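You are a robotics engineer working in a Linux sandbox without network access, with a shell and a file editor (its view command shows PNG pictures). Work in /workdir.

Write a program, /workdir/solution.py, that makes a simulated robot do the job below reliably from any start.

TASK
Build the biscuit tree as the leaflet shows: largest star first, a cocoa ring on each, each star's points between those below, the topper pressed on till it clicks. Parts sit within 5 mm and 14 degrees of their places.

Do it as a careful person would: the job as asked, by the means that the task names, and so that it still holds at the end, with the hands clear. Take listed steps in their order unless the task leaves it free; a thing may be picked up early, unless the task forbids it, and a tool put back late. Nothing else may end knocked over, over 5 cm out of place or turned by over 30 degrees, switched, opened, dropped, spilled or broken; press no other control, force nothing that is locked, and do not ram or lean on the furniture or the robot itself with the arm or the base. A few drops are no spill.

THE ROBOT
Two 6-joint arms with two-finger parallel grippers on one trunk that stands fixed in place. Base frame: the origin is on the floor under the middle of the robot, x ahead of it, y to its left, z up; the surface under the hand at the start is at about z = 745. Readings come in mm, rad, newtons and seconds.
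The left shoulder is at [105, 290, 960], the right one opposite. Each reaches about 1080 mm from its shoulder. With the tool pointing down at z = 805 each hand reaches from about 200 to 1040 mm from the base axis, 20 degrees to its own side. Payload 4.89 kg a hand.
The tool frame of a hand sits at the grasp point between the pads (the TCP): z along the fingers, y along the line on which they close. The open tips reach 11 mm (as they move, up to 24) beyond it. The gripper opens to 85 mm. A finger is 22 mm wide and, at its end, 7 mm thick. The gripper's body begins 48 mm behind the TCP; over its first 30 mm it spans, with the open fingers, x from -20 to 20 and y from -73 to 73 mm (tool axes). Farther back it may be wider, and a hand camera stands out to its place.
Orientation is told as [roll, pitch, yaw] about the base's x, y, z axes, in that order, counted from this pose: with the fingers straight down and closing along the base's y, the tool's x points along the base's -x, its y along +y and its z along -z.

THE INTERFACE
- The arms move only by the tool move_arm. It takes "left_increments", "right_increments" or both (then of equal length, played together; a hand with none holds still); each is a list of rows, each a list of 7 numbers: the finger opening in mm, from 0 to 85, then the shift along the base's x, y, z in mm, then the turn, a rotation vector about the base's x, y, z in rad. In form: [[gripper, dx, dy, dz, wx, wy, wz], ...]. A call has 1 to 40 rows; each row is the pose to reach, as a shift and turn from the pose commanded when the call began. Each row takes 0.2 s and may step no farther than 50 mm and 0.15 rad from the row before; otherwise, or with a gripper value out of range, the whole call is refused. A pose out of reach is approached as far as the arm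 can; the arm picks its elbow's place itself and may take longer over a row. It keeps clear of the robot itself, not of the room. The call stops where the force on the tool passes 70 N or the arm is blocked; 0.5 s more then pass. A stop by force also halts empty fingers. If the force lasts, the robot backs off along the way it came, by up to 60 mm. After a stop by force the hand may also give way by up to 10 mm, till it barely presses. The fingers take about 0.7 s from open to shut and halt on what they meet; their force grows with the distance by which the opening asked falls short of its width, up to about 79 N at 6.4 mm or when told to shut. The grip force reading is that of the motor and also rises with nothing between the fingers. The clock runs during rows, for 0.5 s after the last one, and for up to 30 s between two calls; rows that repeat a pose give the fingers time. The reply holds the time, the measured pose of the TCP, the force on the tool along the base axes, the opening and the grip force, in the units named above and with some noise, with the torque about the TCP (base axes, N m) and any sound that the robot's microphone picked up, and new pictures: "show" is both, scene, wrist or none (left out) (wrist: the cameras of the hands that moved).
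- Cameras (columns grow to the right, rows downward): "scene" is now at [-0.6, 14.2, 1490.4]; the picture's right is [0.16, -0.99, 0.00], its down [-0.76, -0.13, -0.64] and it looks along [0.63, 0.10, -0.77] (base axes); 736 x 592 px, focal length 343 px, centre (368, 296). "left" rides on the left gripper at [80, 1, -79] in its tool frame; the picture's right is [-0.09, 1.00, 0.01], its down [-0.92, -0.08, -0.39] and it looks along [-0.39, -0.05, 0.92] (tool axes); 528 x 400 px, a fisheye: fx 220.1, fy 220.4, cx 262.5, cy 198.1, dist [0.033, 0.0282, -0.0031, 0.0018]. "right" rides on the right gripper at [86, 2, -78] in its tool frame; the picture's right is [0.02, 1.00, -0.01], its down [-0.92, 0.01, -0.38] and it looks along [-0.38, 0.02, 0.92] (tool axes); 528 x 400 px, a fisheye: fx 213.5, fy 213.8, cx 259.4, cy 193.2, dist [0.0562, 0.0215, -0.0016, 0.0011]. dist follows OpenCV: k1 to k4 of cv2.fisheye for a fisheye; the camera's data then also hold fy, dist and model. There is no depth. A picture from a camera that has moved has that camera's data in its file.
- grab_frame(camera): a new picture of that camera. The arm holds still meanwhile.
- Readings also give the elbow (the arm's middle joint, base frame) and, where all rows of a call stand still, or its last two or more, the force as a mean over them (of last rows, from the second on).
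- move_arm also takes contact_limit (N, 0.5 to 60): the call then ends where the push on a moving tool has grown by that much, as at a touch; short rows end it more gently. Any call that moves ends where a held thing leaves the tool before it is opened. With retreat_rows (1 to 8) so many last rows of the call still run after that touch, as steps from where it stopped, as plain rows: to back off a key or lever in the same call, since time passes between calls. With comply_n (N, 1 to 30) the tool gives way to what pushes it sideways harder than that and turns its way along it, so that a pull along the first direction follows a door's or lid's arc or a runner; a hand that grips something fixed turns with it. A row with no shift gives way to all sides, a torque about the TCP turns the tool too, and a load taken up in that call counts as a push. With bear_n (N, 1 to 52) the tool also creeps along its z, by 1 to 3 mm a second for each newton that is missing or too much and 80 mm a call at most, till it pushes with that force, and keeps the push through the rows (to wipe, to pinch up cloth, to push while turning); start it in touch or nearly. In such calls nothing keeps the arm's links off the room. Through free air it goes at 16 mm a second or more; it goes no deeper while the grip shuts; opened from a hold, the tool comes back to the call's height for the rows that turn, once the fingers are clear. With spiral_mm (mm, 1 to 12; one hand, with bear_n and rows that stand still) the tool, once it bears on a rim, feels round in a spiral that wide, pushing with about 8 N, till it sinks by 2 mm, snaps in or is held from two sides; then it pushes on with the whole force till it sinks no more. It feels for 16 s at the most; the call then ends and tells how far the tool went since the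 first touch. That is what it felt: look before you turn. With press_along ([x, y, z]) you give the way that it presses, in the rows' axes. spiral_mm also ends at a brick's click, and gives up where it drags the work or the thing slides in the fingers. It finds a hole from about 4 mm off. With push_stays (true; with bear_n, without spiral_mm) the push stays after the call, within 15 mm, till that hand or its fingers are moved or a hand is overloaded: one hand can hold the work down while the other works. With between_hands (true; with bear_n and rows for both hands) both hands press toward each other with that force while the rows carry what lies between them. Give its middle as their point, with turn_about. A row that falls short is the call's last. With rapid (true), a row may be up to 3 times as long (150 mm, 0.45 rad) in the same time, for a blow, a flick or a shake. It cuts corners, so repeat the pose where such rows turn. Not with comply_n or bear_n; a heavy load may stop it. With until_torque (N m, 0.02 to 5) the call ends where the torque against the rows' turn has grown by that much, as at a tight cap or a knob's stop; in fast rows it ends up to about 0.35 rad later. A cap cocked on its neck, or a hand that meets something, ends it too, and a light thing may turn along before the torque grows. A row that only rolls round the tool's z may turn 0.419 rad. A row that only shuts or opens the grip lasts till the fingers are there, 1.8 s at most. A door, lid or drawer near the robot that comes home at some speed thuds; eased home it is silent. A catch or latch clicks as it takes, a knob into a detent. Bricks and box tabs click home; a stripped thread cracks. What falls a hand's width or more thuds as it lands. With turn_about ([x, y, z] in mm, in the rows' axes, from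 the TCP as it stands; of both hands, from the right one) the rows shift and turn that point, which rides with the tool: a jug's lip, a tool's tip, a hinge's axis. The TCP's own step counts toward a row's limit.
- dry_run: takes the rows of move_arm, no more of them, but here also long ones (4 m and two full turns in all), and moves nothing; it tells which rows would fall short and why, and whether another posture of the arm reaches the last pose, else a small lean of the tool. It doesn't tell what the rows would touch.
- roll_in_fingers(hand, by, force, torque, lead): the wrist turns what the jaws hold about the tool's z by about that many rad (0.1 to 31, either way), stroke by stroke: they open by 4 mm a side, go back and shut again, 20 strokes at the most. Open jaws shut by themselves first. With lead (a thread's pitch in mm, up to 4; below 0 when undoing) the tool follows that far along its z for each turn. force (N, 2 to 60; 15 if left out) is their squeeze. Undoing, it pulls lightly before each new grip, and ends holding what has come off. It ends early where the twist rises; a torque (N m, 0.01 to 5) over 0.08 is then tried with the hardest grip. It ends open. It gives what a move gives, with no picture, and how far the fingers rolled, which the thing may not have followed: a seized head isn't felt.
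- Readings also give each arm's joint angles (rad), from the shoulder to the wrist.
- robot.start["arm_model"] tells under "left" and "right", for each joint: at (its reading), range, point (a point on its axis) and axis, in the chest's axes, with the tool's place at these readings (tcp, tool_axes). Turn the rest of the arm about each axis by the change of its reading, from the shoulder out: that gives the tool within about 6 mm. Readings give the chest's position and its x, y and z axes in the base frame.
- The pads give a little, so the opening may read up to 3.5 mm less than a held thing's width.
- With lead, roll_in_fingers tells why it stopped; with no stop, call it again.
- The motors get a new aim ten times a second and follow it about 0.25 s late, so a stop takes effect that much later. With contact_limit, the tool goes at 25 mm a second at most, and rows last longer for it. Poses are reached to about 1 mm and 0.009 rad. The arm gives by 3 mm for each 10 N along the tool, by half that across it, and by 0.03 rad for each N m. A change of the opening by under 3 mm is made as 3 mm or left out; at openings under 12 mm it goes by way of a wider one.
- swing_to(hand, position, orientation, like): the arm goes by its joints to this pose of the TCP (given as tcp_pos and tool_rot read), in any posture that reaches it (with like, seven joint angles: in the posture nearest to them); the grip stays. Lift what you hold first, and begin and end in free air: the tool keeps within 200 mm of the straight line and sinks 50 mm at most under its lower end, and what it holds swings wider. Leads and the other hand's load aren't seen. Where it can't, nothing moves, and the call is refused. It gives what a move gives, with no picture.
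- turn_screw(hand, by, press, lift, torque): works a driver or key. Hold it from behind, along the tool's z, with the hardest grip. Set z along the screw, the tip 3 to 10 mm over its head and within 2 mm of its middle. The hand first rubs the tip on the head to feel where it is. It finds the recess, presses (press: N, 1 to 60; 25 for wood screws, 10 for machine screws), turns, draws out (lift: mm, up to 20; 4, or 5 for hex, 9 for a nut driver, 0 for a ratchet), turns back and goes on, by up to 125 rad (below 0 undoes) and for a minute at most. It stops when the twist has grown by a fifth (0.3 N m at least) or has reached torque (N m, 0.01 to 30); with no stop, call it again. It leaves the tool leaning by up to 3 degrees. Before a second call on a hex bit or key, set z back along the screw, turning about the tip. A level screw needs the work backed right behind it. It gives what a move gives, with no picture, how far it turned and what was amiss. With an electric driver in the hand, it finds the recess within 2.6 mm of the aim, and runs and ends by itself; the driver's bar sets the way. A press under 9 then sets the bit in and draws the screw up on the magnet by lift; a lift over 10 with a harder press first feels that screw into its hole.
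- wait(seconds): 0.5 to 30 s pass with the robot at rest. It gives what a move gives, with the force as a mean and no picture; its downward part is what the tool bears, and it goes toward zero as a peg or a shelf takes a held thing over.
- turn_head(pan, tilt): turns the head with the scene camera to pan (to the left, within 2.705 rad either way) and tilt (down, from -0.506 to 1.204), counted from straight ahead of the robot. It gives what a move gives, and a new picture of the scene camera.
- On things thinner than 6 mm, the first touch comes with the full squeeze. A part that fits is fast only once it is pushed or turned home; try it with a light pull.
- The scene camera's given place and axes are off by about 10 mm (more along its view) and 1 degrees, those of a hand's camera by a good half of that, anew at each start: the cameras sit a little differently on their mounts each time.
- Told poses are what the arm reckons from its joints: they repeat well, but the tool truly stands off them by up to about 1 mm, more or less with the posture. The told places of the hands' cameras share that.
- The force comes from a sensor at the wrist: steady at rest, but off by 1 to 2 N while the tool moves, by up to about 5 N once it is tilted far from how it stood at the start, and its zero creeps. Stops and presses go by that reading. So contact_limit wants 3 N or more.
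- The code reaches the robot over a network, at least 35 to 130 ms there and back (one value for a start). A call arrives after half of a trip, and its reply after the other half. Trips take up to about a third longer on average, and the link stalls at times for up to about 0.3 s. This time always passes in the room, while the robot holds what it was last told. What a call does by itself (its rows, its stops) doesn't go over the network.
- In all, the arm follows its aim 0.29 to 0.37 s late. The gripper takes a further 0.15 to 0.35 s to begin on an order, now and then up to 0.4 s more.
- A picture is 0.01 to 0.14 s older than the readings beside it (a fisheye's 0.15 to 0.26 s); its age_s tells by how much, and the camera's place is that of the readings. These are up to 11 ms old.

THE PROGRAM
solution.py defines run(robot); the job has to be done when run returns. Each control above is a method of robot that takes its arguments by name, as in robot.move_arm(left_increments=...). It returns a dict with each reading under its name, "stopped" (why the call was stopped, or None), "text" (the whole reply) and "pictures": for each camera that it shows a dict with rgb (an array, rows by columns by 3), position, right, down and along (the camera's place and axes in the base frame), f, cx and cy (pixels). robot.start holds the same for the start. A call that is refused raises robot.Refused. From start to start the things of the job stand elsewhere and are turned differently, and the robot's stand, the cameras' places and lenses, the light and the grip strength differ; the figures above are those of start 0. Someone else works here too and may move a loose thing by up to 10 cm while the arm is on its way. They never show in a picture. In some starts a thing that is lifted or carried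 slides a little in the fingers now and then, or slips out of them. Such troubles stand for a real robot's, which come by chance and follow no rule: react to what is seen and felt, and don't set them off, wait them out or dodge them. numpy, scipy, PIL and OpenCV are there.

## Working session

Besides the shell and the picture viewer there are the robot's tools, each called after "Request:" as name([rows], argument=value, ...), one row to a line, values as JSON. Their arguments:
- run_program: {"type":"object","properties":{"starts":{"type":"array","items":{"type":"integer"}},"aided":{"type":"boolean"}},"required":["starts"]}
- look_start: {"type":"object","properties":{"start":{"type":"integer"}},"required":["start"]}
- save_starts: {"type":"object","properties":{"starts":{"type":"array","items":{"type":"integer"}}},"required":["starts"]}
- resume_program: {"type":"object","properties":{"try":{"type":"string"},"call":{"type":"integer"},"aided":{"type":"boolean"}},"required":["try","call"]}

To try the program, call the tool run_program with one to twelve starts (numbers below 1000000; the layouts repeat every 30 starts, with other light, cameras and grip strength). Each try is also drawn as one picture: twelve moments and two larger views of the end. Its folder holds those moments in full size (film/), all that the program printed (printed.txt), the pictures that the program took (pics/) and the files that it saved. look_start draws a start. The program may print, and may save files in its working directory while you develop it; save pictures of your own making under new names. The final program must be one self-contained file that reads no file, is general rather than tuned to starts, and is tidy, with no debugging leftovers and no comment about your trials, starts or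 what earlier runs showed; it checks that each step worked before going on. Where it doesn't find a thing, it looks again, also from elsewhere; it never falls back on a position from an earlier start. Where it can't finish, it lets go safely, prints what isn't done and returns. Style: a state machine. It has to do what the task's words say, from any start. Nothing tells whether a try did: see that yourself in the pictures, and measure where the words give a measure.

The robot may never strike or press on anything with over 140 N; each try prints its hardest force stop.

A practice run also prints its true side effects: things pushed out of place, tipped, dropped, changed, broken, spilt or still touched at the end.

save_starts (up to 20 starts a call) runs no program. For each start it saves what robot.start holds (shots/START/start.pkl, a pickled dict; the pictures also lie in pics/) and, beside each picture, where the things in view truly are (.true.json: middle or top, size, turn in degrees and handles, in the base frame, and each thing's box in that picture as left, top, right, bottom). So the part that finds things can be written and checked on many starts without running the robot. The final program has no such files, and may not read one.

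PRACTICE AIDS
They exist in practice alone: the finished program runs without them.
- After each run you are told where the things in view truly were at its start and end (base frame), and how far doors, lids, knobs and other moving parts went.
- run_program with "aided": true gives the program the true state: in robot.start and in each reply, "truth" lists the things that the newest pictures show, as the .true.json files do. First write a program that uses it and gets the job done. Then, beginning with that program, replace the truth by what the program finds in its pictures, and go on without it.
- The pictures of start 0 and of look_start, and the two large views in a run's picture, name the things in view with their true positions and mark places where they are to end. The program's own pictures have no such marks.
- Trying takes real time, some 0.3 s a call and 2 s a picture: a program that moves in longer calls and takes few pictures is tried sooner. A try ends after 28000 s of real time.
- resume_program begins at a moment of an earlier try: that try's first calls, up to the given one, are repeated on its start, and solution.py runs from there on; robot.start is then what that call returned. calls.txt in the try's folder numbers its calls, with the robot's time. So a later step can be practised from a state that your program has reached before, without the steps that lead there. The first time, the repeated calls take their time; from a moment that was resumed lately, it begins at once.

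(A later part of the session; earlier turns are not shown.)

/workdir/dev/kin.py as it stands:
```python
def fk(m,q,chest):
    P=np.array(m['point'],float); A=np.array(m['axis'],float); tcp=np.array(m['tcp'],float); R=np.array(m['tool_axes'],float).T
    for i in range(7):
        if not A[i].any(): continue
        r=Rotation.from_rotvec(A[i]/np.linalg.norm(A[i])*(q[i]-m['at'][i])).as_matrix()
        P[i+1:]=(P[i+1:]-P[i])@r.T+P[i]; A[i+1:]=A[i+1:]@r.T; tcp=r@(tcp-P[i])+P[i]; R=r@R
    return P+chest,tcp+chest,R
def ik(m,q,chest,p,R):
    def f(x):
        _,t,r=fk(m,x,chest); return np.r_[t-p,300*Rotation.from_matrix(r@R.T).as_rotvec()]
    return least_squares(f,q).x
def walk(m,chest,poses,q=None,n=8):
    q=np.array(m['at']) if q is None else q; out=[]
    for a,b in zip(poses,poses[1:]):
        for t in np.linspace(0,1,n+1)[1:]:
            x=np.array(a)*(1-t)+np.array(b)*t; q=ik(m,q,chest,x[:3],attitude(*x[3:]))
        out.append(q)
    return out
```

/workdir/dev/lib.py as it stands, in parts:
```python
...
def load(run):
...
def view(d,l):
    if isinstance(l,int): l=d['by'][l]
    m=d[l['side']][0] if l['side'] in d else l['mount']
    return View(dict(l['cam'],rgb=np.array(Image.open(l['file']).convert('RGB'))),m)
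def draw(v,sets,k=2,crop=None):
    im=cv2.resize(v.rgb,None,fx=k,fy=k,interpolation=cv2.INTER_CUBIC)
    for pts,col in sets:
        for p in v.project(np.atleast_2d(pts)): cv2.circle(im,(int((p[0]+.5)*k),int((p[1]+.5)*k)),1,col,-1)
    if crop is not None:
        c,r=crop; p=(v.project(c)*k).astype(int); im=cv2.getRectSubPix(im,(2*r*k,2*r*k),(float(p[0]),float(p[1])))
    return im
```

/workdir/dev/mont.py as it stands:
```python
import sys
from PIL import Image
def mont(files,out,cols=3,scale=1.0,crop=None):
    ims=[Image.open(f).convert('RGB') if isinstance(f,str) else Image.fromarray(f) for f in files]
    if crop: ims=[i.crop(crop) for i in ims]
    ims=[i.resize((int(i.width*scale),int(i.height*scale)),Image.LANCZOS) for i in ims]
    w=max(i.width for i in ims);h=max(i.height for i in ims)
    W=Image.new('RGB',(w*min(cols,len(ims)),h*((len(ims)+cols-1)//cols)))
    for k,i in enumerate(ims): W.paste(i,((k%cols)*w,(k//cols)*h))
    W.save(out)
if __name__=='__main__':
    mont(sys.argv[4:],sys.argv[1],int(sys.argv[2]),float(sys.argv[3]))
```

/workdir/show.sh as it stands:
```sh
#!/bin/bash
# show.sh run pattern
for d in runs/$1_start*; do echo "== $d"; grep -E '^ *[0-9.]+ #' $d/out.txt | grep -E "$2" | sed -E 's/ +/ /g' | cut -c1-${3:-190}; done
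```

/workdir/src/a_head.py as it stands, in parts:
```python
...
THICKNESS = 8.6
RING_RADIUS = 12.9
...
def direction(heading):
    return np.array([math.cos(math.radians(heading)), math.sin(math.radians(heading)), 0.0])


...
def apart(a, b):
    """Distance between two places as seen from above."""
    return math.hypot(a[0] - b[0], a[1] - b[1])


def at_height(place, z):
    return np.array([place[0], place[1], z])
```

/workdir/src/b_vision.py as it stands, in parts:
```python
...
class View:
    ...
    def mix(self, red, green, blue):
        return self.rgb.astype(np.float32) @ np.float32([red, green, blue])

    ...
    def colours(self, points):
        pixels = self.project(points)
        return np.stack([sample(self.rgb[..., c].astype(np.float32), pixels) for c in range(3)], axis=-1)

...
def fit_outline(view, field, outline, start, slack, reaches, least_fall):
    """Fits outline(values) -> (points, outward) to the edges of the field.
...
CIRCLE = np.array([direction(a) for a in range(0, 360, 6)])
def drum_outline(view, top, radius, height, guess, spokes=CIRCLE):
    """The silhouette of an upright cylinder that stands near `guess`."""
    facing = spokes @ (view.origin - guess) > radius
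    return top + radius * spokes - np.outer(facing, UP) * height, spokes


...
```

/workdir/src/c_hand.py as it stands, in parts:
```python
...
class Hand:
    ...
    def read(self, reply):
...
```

```bash
cd /workdir; for k in 0 2 3 5 6 7 9 1; do echo "== $k"; grep -E '^ *[0-9.]+ #' runs/015_start$k/out.txt | grep -vE 'Trace|FAIL' | tail -4 | tr -s ' ' | cut -c1-200; done; ./show.sh 015 pinch 110 | sed -E 's/^ ?[0-9.]+ //; s/pinch //; s/gap-w.*//' | awk '/==/{n=0} n++<21' | head -64
```

```text
== 0
 50.0 #25 CHOOSE 0 Star [621.7 548.8 791.3] yaw 18.6 sl [0. 0.] tw -16 lean 44 w 53.0
 65.9 #28 follow Star [623.6 548.9 792.6] yaw 18.4 sl [0.2 0. ] [1.9 0. 1.3] TRUE d=[-0.6 0.1 -1.3] dyaw=-0 tilt=0
 88.8 #42 !! move_arm stopped in row 3 (left hand): the held thing left the tool; the commanded pose is now the measured one ['heard: crash']
 97.8 #48 pinch left h 182 w 53.6 -1.96/-1.5:0.1 -2.66/-2.7:0.0 -3.36/-2.7:0.0 gap-w -2.7 False
== 2
 174.5 #90 CHOOSE 2 Star [ 745.3 -143.6 801.8] yaw 3.7 sl [0. 0.] tw -17 lean 44 w 52.1
 181.2 #94 follow Star [ 745.4 -144.3 803.3] yaw 3.7 sl [-0. -0.] [ 0.2 -0.7 1.5] TRUE d=[-0.4 0.3 -1. ] dyaw=0 tilt=0
 207.4 #110 !! move_arm stopped in row 3 (right hand): the held thing left the tool; the commanded pose is now the measured one ['heard: crash']
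 213.3 #114 pinch right h 107 w 52.7 -1.99/-2.3:0.0 -2.69/-2.3:0.1 -3.39/-3.0:0.1 gap-w -3.0 False
== 3
 51.7 #24 CHOOSE 0 Star [498.5 419.1 785. ] yaw 47.3 sl [0. 0.] tw -17 lean 44 w 51.7
 66.6 #27 follow Star [498.9 419.5 786.5] yaw 47.2 sl [0. 0.2] [0.4 0.5 1.5] TRUE d=[ 0.1 -0.5 -1.2] dyaw=-0 tilt=0
 89.8 #41 !! move_arm stopped in row 3 (left hand): the held thing left the tool; the commanded pose is now the measured one ['heard: crash']
 99.4 #47 pinch left h 271 w 52.3 -1.93/-2.3:0.1 -2.63/-2.3:0.1 -3.33/-3.1:0.0 gap-w -3.1 False
== 5
1011.8 #581 held d [-0.1 -0.1 0. ] dyaw 0.0 sl [0. 0.] gf 3.4 TRUE d=[-0.1 0.3 -0.1] dyaw=1 tilt=0
1020.2 #584 held d [ 0.6 -0.1 0. ] dyaw 0.0 sl [ 0.2 -0. ] gf 2.9 TRUE d=[-0.3 -0.1 -0.7] dyaw=-0 tilt=0
1022.5 #586 held d [ 0.1 -0. 0. ] dyaw 0.0 sl [ 0.2 -0. ] gf 2.7 TRUE d=[-0.6 -0.2 -0.3] dyaw=-0 tilt=0
1022.5 #586 aim left h 267.66 disc [586.36 -36.41 762.53]
== 6
 148.1 #77 aim left h 283.86 disc [658.67 -64.58 774.21]
 157.8 #79 held d [-0.1 -0.1 0. ] dyaw 0.0 sl [-0.4 -0.1] gf 3.8 TRUE d=[ 0.5 -0.2 0.4] dyaw=-0 tilt=0
 163.1 #83 follow Ring [658. -64.6 791.4] yaw 51.4 sl [0. 0.] [-0.7 -0. 0. ] TRUE d=[ 1. -0.4 -0.1] dyaw=-0 tilt=0
 163.1 #83 CHOOSE 2 Star [710.3 339.8 801.3] yaw 28.9 sl [0. 0.] tw -17 lean 44 w 49.0
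== 7
 462.7 #268 held d [0.1 0.3 0. ] dyaw 0.0 sl [0. 0.] gf 2.7 TRUE d=[-0.7 0.4 0.4] dyaw=-1 tilt=0
 467.3 #271 held d [ 0.1 -0.1 0. ] dyaw 0.0 sl [ 0.2 -0. ] gf 2.6 TRUE d=[0. 0.1 0. ] dyaw=-1 tilt=0
 469.6 #273 held d [0.2 0.2 0. ] dyaw 0.0 sl [ 0.2 -0. ] gf 2.3 TRUE d=[0.1 0.1 0.7] dyaw=-1 tilt=0
 469.6 #273 aim right h 91.05 disc [609.86 20.2 757.22]
== 9
 48.7 #25 survey scale 1.015 rack 783.14 yaw -5.93 disc [653. 31.78 755.22] [32.89 30.32 28.62 26.68 23.91 22.07 20.12 17.62 15.88] [array([-3.74, 0.51, -6.11]), array([ 6.88, -1.48, -6.85])]
 48.7 #25 CHOOSE 0 Star [766.1 421.6 783.4] yaw 22.6 sl [0. 0.] tw -16 lean 44 w 54.6
== 1
1002.6 #607 topper (array([ 539.97, -336.94, 0.73]), array([-0. , 0.01, 1. ]))
1033.1 #623 !! move_arm stopped in row 3 (right hand): the held thing left the tool; the commanded pose is now the measured one []
1033.1 #623 pinch right h 180 w 22.0 +0.10/+0.4:0.1 -0.60/+0.1:1.4 -1.30/+2.0:1.7 gap-w 2.0 True
1033.1 #624 socket in tool [-0.29 0.09 29.43] held [ 0.26 0. 29.43] foot-tip [ -65.25 -418.63 -181.45]
== runs/015_start0
#48 left h 182 w 53.6 -1.96/-1.5:0.1 -2.66/-2.7:0.0 -3.36/-2.7:0.0 
== runs/015_start1
#44 left h 285 w 55.1 -0.60/-0.1:2.0 -1.30/-0.1:3.6 -1.36/-0.1:3.8 
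#75 left h 255 w 26.1 +0.10/+0.1:0.0 -0.60/-0.5:0.0 -1.30/-0.5:2.7 
#108 left h 345 w 51.3 -0.60/-0.1:1.1 -1.30/-0.1:3.0 -1.45/-0.1:3.5 
#140 right h 114 w 26.1 +0.10/+0.1:0.0 -0.60/-0.5:0.1 -1.30/-0.5:3.1 
#173 right h 110 w 47.8 -0.60/-0.1:1.9 -1.30/-0.1:3.2 -1.38/-0.1:4.0 
#204 right h 114 w 26.1 +0.10/+0.8:0.0 -0.52/-0.5:0.1 -1.22/-0.5:2.8 
#237 right h 67 w 44.4 -0.60/+0.1:0.2 -1.15/-0.2:2.2 -1.45/-0.2:3.6 
#269 left h 255 w 26.1 +0.10/-0.2:0.0 -0.60/-0.5:0.7 -1.30/-0.5:3.6 
#302 left h 259 w 66.3 -0.47/+0.3:0.1 -0.97/-0.4:2.3 -1.67/-0.4:3.2 
#334 right h 114 w 26.1 +0.10/+0.1:0.1 -0.60/-0.5:0.8 -1.30/-0.5:3.5 
#358 left h 171 w 65.9 +2.20/+2.9:0.7 +1.59/+2.9:3.6 
#389 left h 210 w 26.1 +0.10/+0.1:0.1 -0.60/-0.5:0.0 -1.30/-0.5:2.9 
#425 right h 98 w 58.5 -0.94/-0.6:0.0 -1.64/-0.9:2.2 -2.24/-0.9:3.8 
#456 right h 114 w 26.1 +0.10/+0.8:0.1 -0.52/-0.5:0.2 -1.22/-0.5:2.9 
#493 right h 109 w 52.8 -1.60/-1.6:0.2 -2.30/-2.2:0.5 -3.00/-2.2:3.5 
#525 left h 210 w 26.1 +0.10/+0.1:0.0 -0.60/-0.5:0.1 -1.30/-0.5:3.2 
#557 right h 120 w 43.7 +0.10/+0.8:0.1 -0.50/-0.2:1.7 -1.20/-0.2:3.3 
#587 right h 114 w 26.1 +0.10/-0.2:0.1 -0.60/-0.2:0.1 -1.30/-0.5:2.2 
#623 right h 180 w 22.0 +0.10/+0.4:0.1 -0.60/+0.1:1.4 -1.30/+2.0:1.7 
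== runs/015_start2
#44 left h 285 w 55.9 +0.10/+0.5:0.1 -0.60/+0.0:1.5 -1.30/+0.0:3.2 
#77 right h 84 w 26.4 +0.10/+0.1:0.1 -0.60/+0.1:0.0 -1.19/-0.4:1.5 
#114 right h 107 w 52.7 -1.99/-2.3:0.0 -2.69/-2.3:0.1 -3.39/-3.0:0.1 
== runs/015_start3
#47 left h 271 w 52.3 -1.93/-2.3:0.1 -2.63/-2.3:0.1 -3.33/-3.1:0.0 
== runs/015_start5
#42 left h 281 w 55.0 +0.10/+0.2:0.1 -0.60/+0.2:2.8 -1.12/+0.2:5.3 
#74 right h 107 w 26.1 +0.10/+0.3:0.1 -0.60/-0.4:0.1 -1.30/-0.4:4.4 
#105 right h 87 w 51.5 +0.10/+0.6:0.0 -0.60/-0.4:1.0 -1.30/-0.4:4.7 
#136 right h 107 w 26.1 +0.10/+0.3:0.0 -0.60/-0.4:0.6 -1.30/-0.4:4.8 
#168 left h 188 w 47.7 +0.13/+0.7:0.0 -0.57/+0.0:1.3 -1.27/+0.0:5.1 
#199 left h 238 w 26.1 +0.10/+0.6:0.1 -0.60/-0.4:0.1 -1.30/-0.4:3.0 
#233 right h 40 w 44.4 -0.58/-0.1:0.2 -1.28/-0.4:2.7 -1.68/-0.4:4.9 
#264 right h 107 w 26.1 +0.10/+0.3:0.0 -0.60/-0.4:0.5 -1.30/-0.4:5.9 
#296 left h 238 w 65.9 +0.11/+0.4:0.1 -0.59/+0.1:2.4 -1.19/+0.1:5.3 
#327 left h 238 w 26.1 +0.10/-0.1:0.0 -0.60/-0.1:0.2 -1.30/-0.4:2.7 
#350 left h 196 w 65.5 +2.20/+3.3:2.1 +1.97/+3.3:4.8 
#382 right h 107 w 26.1 +0.10/-0.1:0.0 -0.60/-0.1:0.0 -1.30/-0.4:2.8 
#417 right h 59 w 58.8 -0.96/-0.5:0.1 -1.66/-1.1:1.3 -2.36/-1.1:5.1 
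#449 left h 193 w 26.1 +0.10/+0.3:0.1 -0.60/-0.4:0.9 -1.30/-0.4:5.2 
#485 right h 70 w 52.3 -1.18/-1.2:0.0 -1.88/-1.8:1.3 -2.58/-1.8:4.8 
#516 right h 107 w 26.1 +0.10/+0.3:0.0 -0.60/-0.4:0.0 -1.30/-0.4:4.4 
#547 right h 80 w 43.7 +0.10/+0.6:0.1 -0.60/-0.0:2.1 -1.30/-0.0:5.0 
#579 left h 148 w 26.1 +0.10/-0.1:0.1 -0.60/-0.1:0.1 -1.30/-0.4:2.8 
== runs/015_start6
#39 left h 265 w 53.7 +0.80/+0.7:0.0 +0.10/+0.7:0.1 -0.56/+0.7:2.9 
#70 left h 306 w 25.4 +0.10/-0.2:0.0 -0.60/-0.2:0.0 -1.30/-0.2:3.7 
== runs/015_start7
#44 left h 313 w 53.2 -0.60/-0.1:0.1 -1.30/-0.4:1.1 -1.75/-0.4:2.6 
#77 left h 254 w 24.9 +0.10/+0.0:0.1 -0.60/+0.0:0.0 -1.29/-0.6:2.1 
#110 left h 302 w 49.8 -0.53/-0.6:0.3 -1.23/-0.6:2.4 -1.93/-0.6:3.0 
#138 right h 118 w 24.9 +1.50/+1.2:0.1 +0.80/+1.2:0.1 +0.10/+1.2:1.9 
#171 right h 118 w 45.8 -0.46/+0.1:0.0 -1.16/-0.2:2.0 -1.46/-0.2:2.2 
#201 left h 254 w 24.9 +0.80/+0.6:0.1 +0.10/+0.3:0.5 -0.60/+0.3:2.5 
#235 right h 93 w 69.8 -0.59/-0.2:1.7 -1.29/-0.2:1.9 -1.49/-0.2:2.7 
#266 right h 118 w 24.9 +0.10/+0.3:0.0 -0.60/-0.6:0.4 -1.30/-0.6:2.4 
== runs/015_start9
```

```bash
cd /workdir && cat > dev/t9.py <<'E'
exec(open('/workdir/dev/lib.py').read())
ims=[]
for s,idx in ((5,(-3,-2)),(7,(-3,-2)),(1,(-3,-2,-1))):
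    d=load(f'015_start{s}')
    for i in idx:
        l=d['log'][i]; v=view(d,l); c=l['place']+l['axes'][:,2]*25
        sets=[]
        if s!=1:
            t=l['part'][1]['top']; sets=[(drum_outline(v,t,RING_RADIUS*d['scale'],THICKNESS*d['scale'],t)[0][::2],(255,255,0))]
        ims.append(draw(v,sets,3,(c,55)))
d=load('015_start1'); l=d['log'][-4]; ims.insert(4,draw(view(d,l),[],3,(l['place']+l['axes'][:,2]*25,55)))
mont(ims,'v/m.png',4)
E
python3 dev/t9.py; tail -3 runs/015_start9/calls.txt; python3 - <<'E'
exec(open('/workdir/dev/lib.py').read()); exec(open('/workdir/dev/kin.py').read())
for k in (6,9):
    s=pickle.load(open(f'shots/{k}/start.pkl','rb')); m=s['arm_model']['left']; chest=np.array(s['chest position'])
    d=load(f'015_start{k}'); l=d['log'][-1]
    q=walk(m,chest,[[*s['left_tcp_pos'],180,0],[*l['place'],l['heading'],l['lean']]],n=20)[0]
    print(l['place'],l['heading'],l['lean'],np.degrees(q))
E
```

```text
26 60.9 s move_arm
27 60.9 s grab_frame
28 61.0 s grab_frame
[753.3 307.7 986.1] 200.76477265772502 44.977244213569215 [-5.56 72.27 -0.   -2.75 25.57 79.32 10.88]
[778.5 416.3 971.6] 203.41841616913928 39.476848318781634 [-12.77  73.44  -0.    -4.43  30.02  83.25   8.26]
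```

View /workdir/v/m.png

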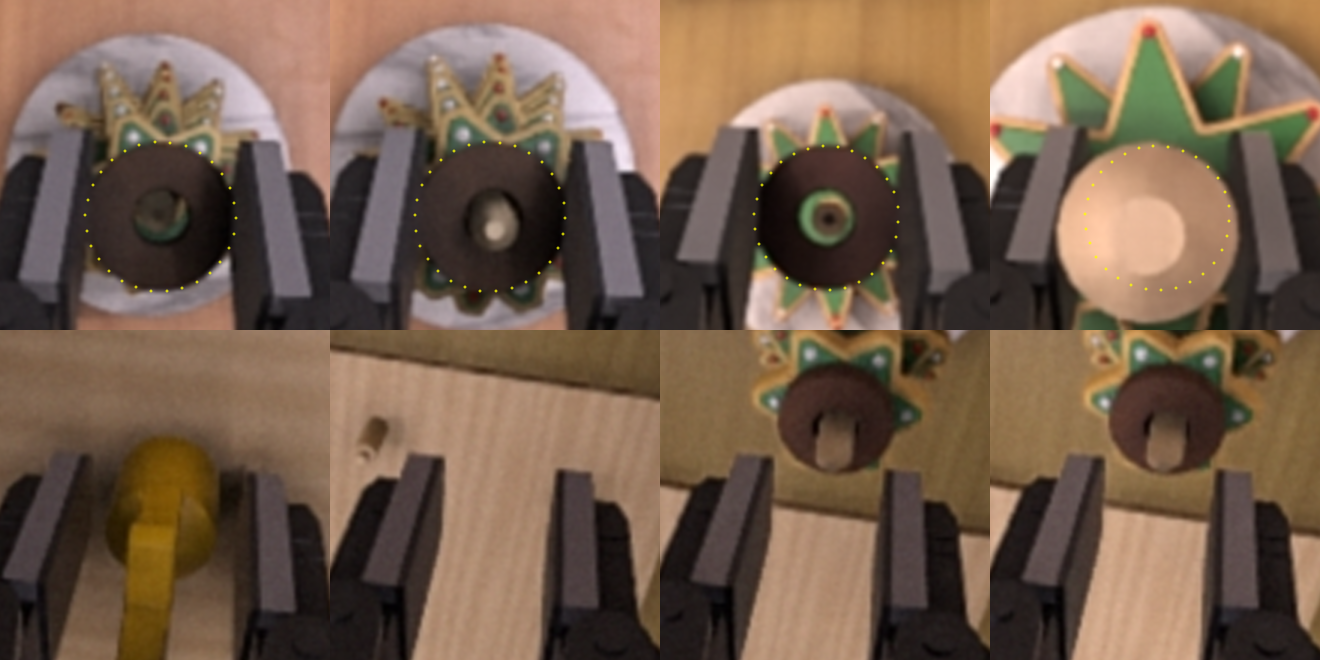

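```bash
cd /workdir && cat > dev/t10.py <<'E'
exec(open('/workdir/dev/lib.py').read())
res={}
for run in ['015_start1','015_start5','015_start7','015_start2','015_start6','013_start8','013_start0']:
    d=load(run); sc=d['scale']
    for l in d['log']:
        if not l['part'] or l['part'][0]!='Ring' or l['tag'] not in('take','aim','check','locate') or not l['file']: continue
        v=view(d,l); top=l['part'][1]['top']
        spokes=CIRCLE[abs(CIRCLE@direction(l['heading']))>0.55] if l['tag'] in('take','aim') else CIRCLE
        g=top+np.r_[np.random.randn(2)*1.2,0]
        def outline(values): return drum_outline(v,at_height(values,top[2]),values[2],THICKNESS*sc,g,spokes)
        face=np.median(v.colours(g+0.72*RING_RADIUS*sc*CIRCLE),axis=0)
        diff=np.log((cv2.GaussianBlur(v.rgb.astype(np.float32),(0,0),0.6)+15)/(face+15))
        unlike=-40*np.hypot(np.maximum(diff.mean(axis=2),0),3*np.maximum(diff[...,1]-diff[...,0],0))
        row=[]
        for f,least in ((v.mix(-.4,-.6,0),5),(v.mix(.7,-1,0),5),(unlike,3)):
            val,sh=fit_outline(v,f,outline,[*g[:2],RING_RADIUS*sc],[5,5,1],(5,3,1.5),least)
            row+=[sh,apart(val,top),val[2]/RING_RADIUS/sc]
        F=v.colours(top+0.72*RING_RADIUS*sc*CIRCLE); A=v.colours(top+1.7*RING_RADIUS*sc*CIRCLE); m=np.median(F,axis=0)
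        res.setdefault(l['tag'],[]).append(row+[m[0]/m[1],np.percentile(F[:,1],65)/np.percentile(A[:,1],75)])
for k,r in res.items():
    print(k,len(r)); print(np.percentile(r,[0,10,50,90,100],axis=0))
E
python3 dev/t10.py
```

```text
locate 27
[[0.95 0.03 0.99 0.97 0.06 0.99 1.   0.02 0.98 1.28 0.37]
 [1.   0.1  1.   1.   0.14 1.   1.   0.1  0.98 1.33 0.38]
 [1.   0.43 1.01 1.   0.43 1.01 1.   0.4  1.   1.42 0.39]
 [1.   0.78 1.02 1.   0.82 1.01 1.   0.76 1.01 1.57 0.43]
 [1.   1.13 1.02 1.   1.14 1.02 1.   1.13 1.01 1.58 0.44]]
take 27
[[1.   0.09 0.99 1.   0.09 0.99 1.   0.12 0.98 1.21 0.27]
 [1.   0.24 1.   1.   0.24 1.   1.   0.21 0.99 1.26 0.31]
 [1.   0.36 1.01 1.   0.36 1.01 1.   0.39 1.   1.34 0.35]
 [1.   0.73 1.01 1.   0.73 1.01 1.   0.75 1.01 1.48 0.41]
 [1.   0.82 1.02 1.   0.84 1.02 1.   0.81 1.02 1.5  0.42]]
aim 54
[[0.79 0.05 0.99 0.82 0.02 0.99 0.82 0.02 0.96 1.21 0.21]
 [0.9  0.14 0.99 0.87 0.14 0.99 0.89 0.09 0.98 1.27 0.29]
 [1.   0.28 1.   1.   0.26 1.   1.   0.28 0.99 1.33 0.35]
 [1.   0.4  1.01 1.   0.4  1.01 1.   0.46 1.   1.5  0.42]
 [1.   0.8  1.02 1.   0.81 1.02 1.   0.99 1.01 1.59 0.46]]
check 25
[[0.5  0.05 0.99 0.85 0.08 0.98 0.83 0.02 0.95 1.27 0.36]
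 [0.74 0.11 1.   0.87 0.16 0.99 0.85 0.22 0.96 1.3  0.38]
 [0.85 0.52 1.01 0.9  0.44 1.   0.88 0.45 0.97 1.41 0.45]
 [0.88 0.75 1.02 0.98 0.77 1.01 0.97 0.96 0.98 1.54 0.49]
 [0.9  1.06 1.12 1.   1.21 1.01 1.   1.2  0.98 1.56 0.5 ]]
```

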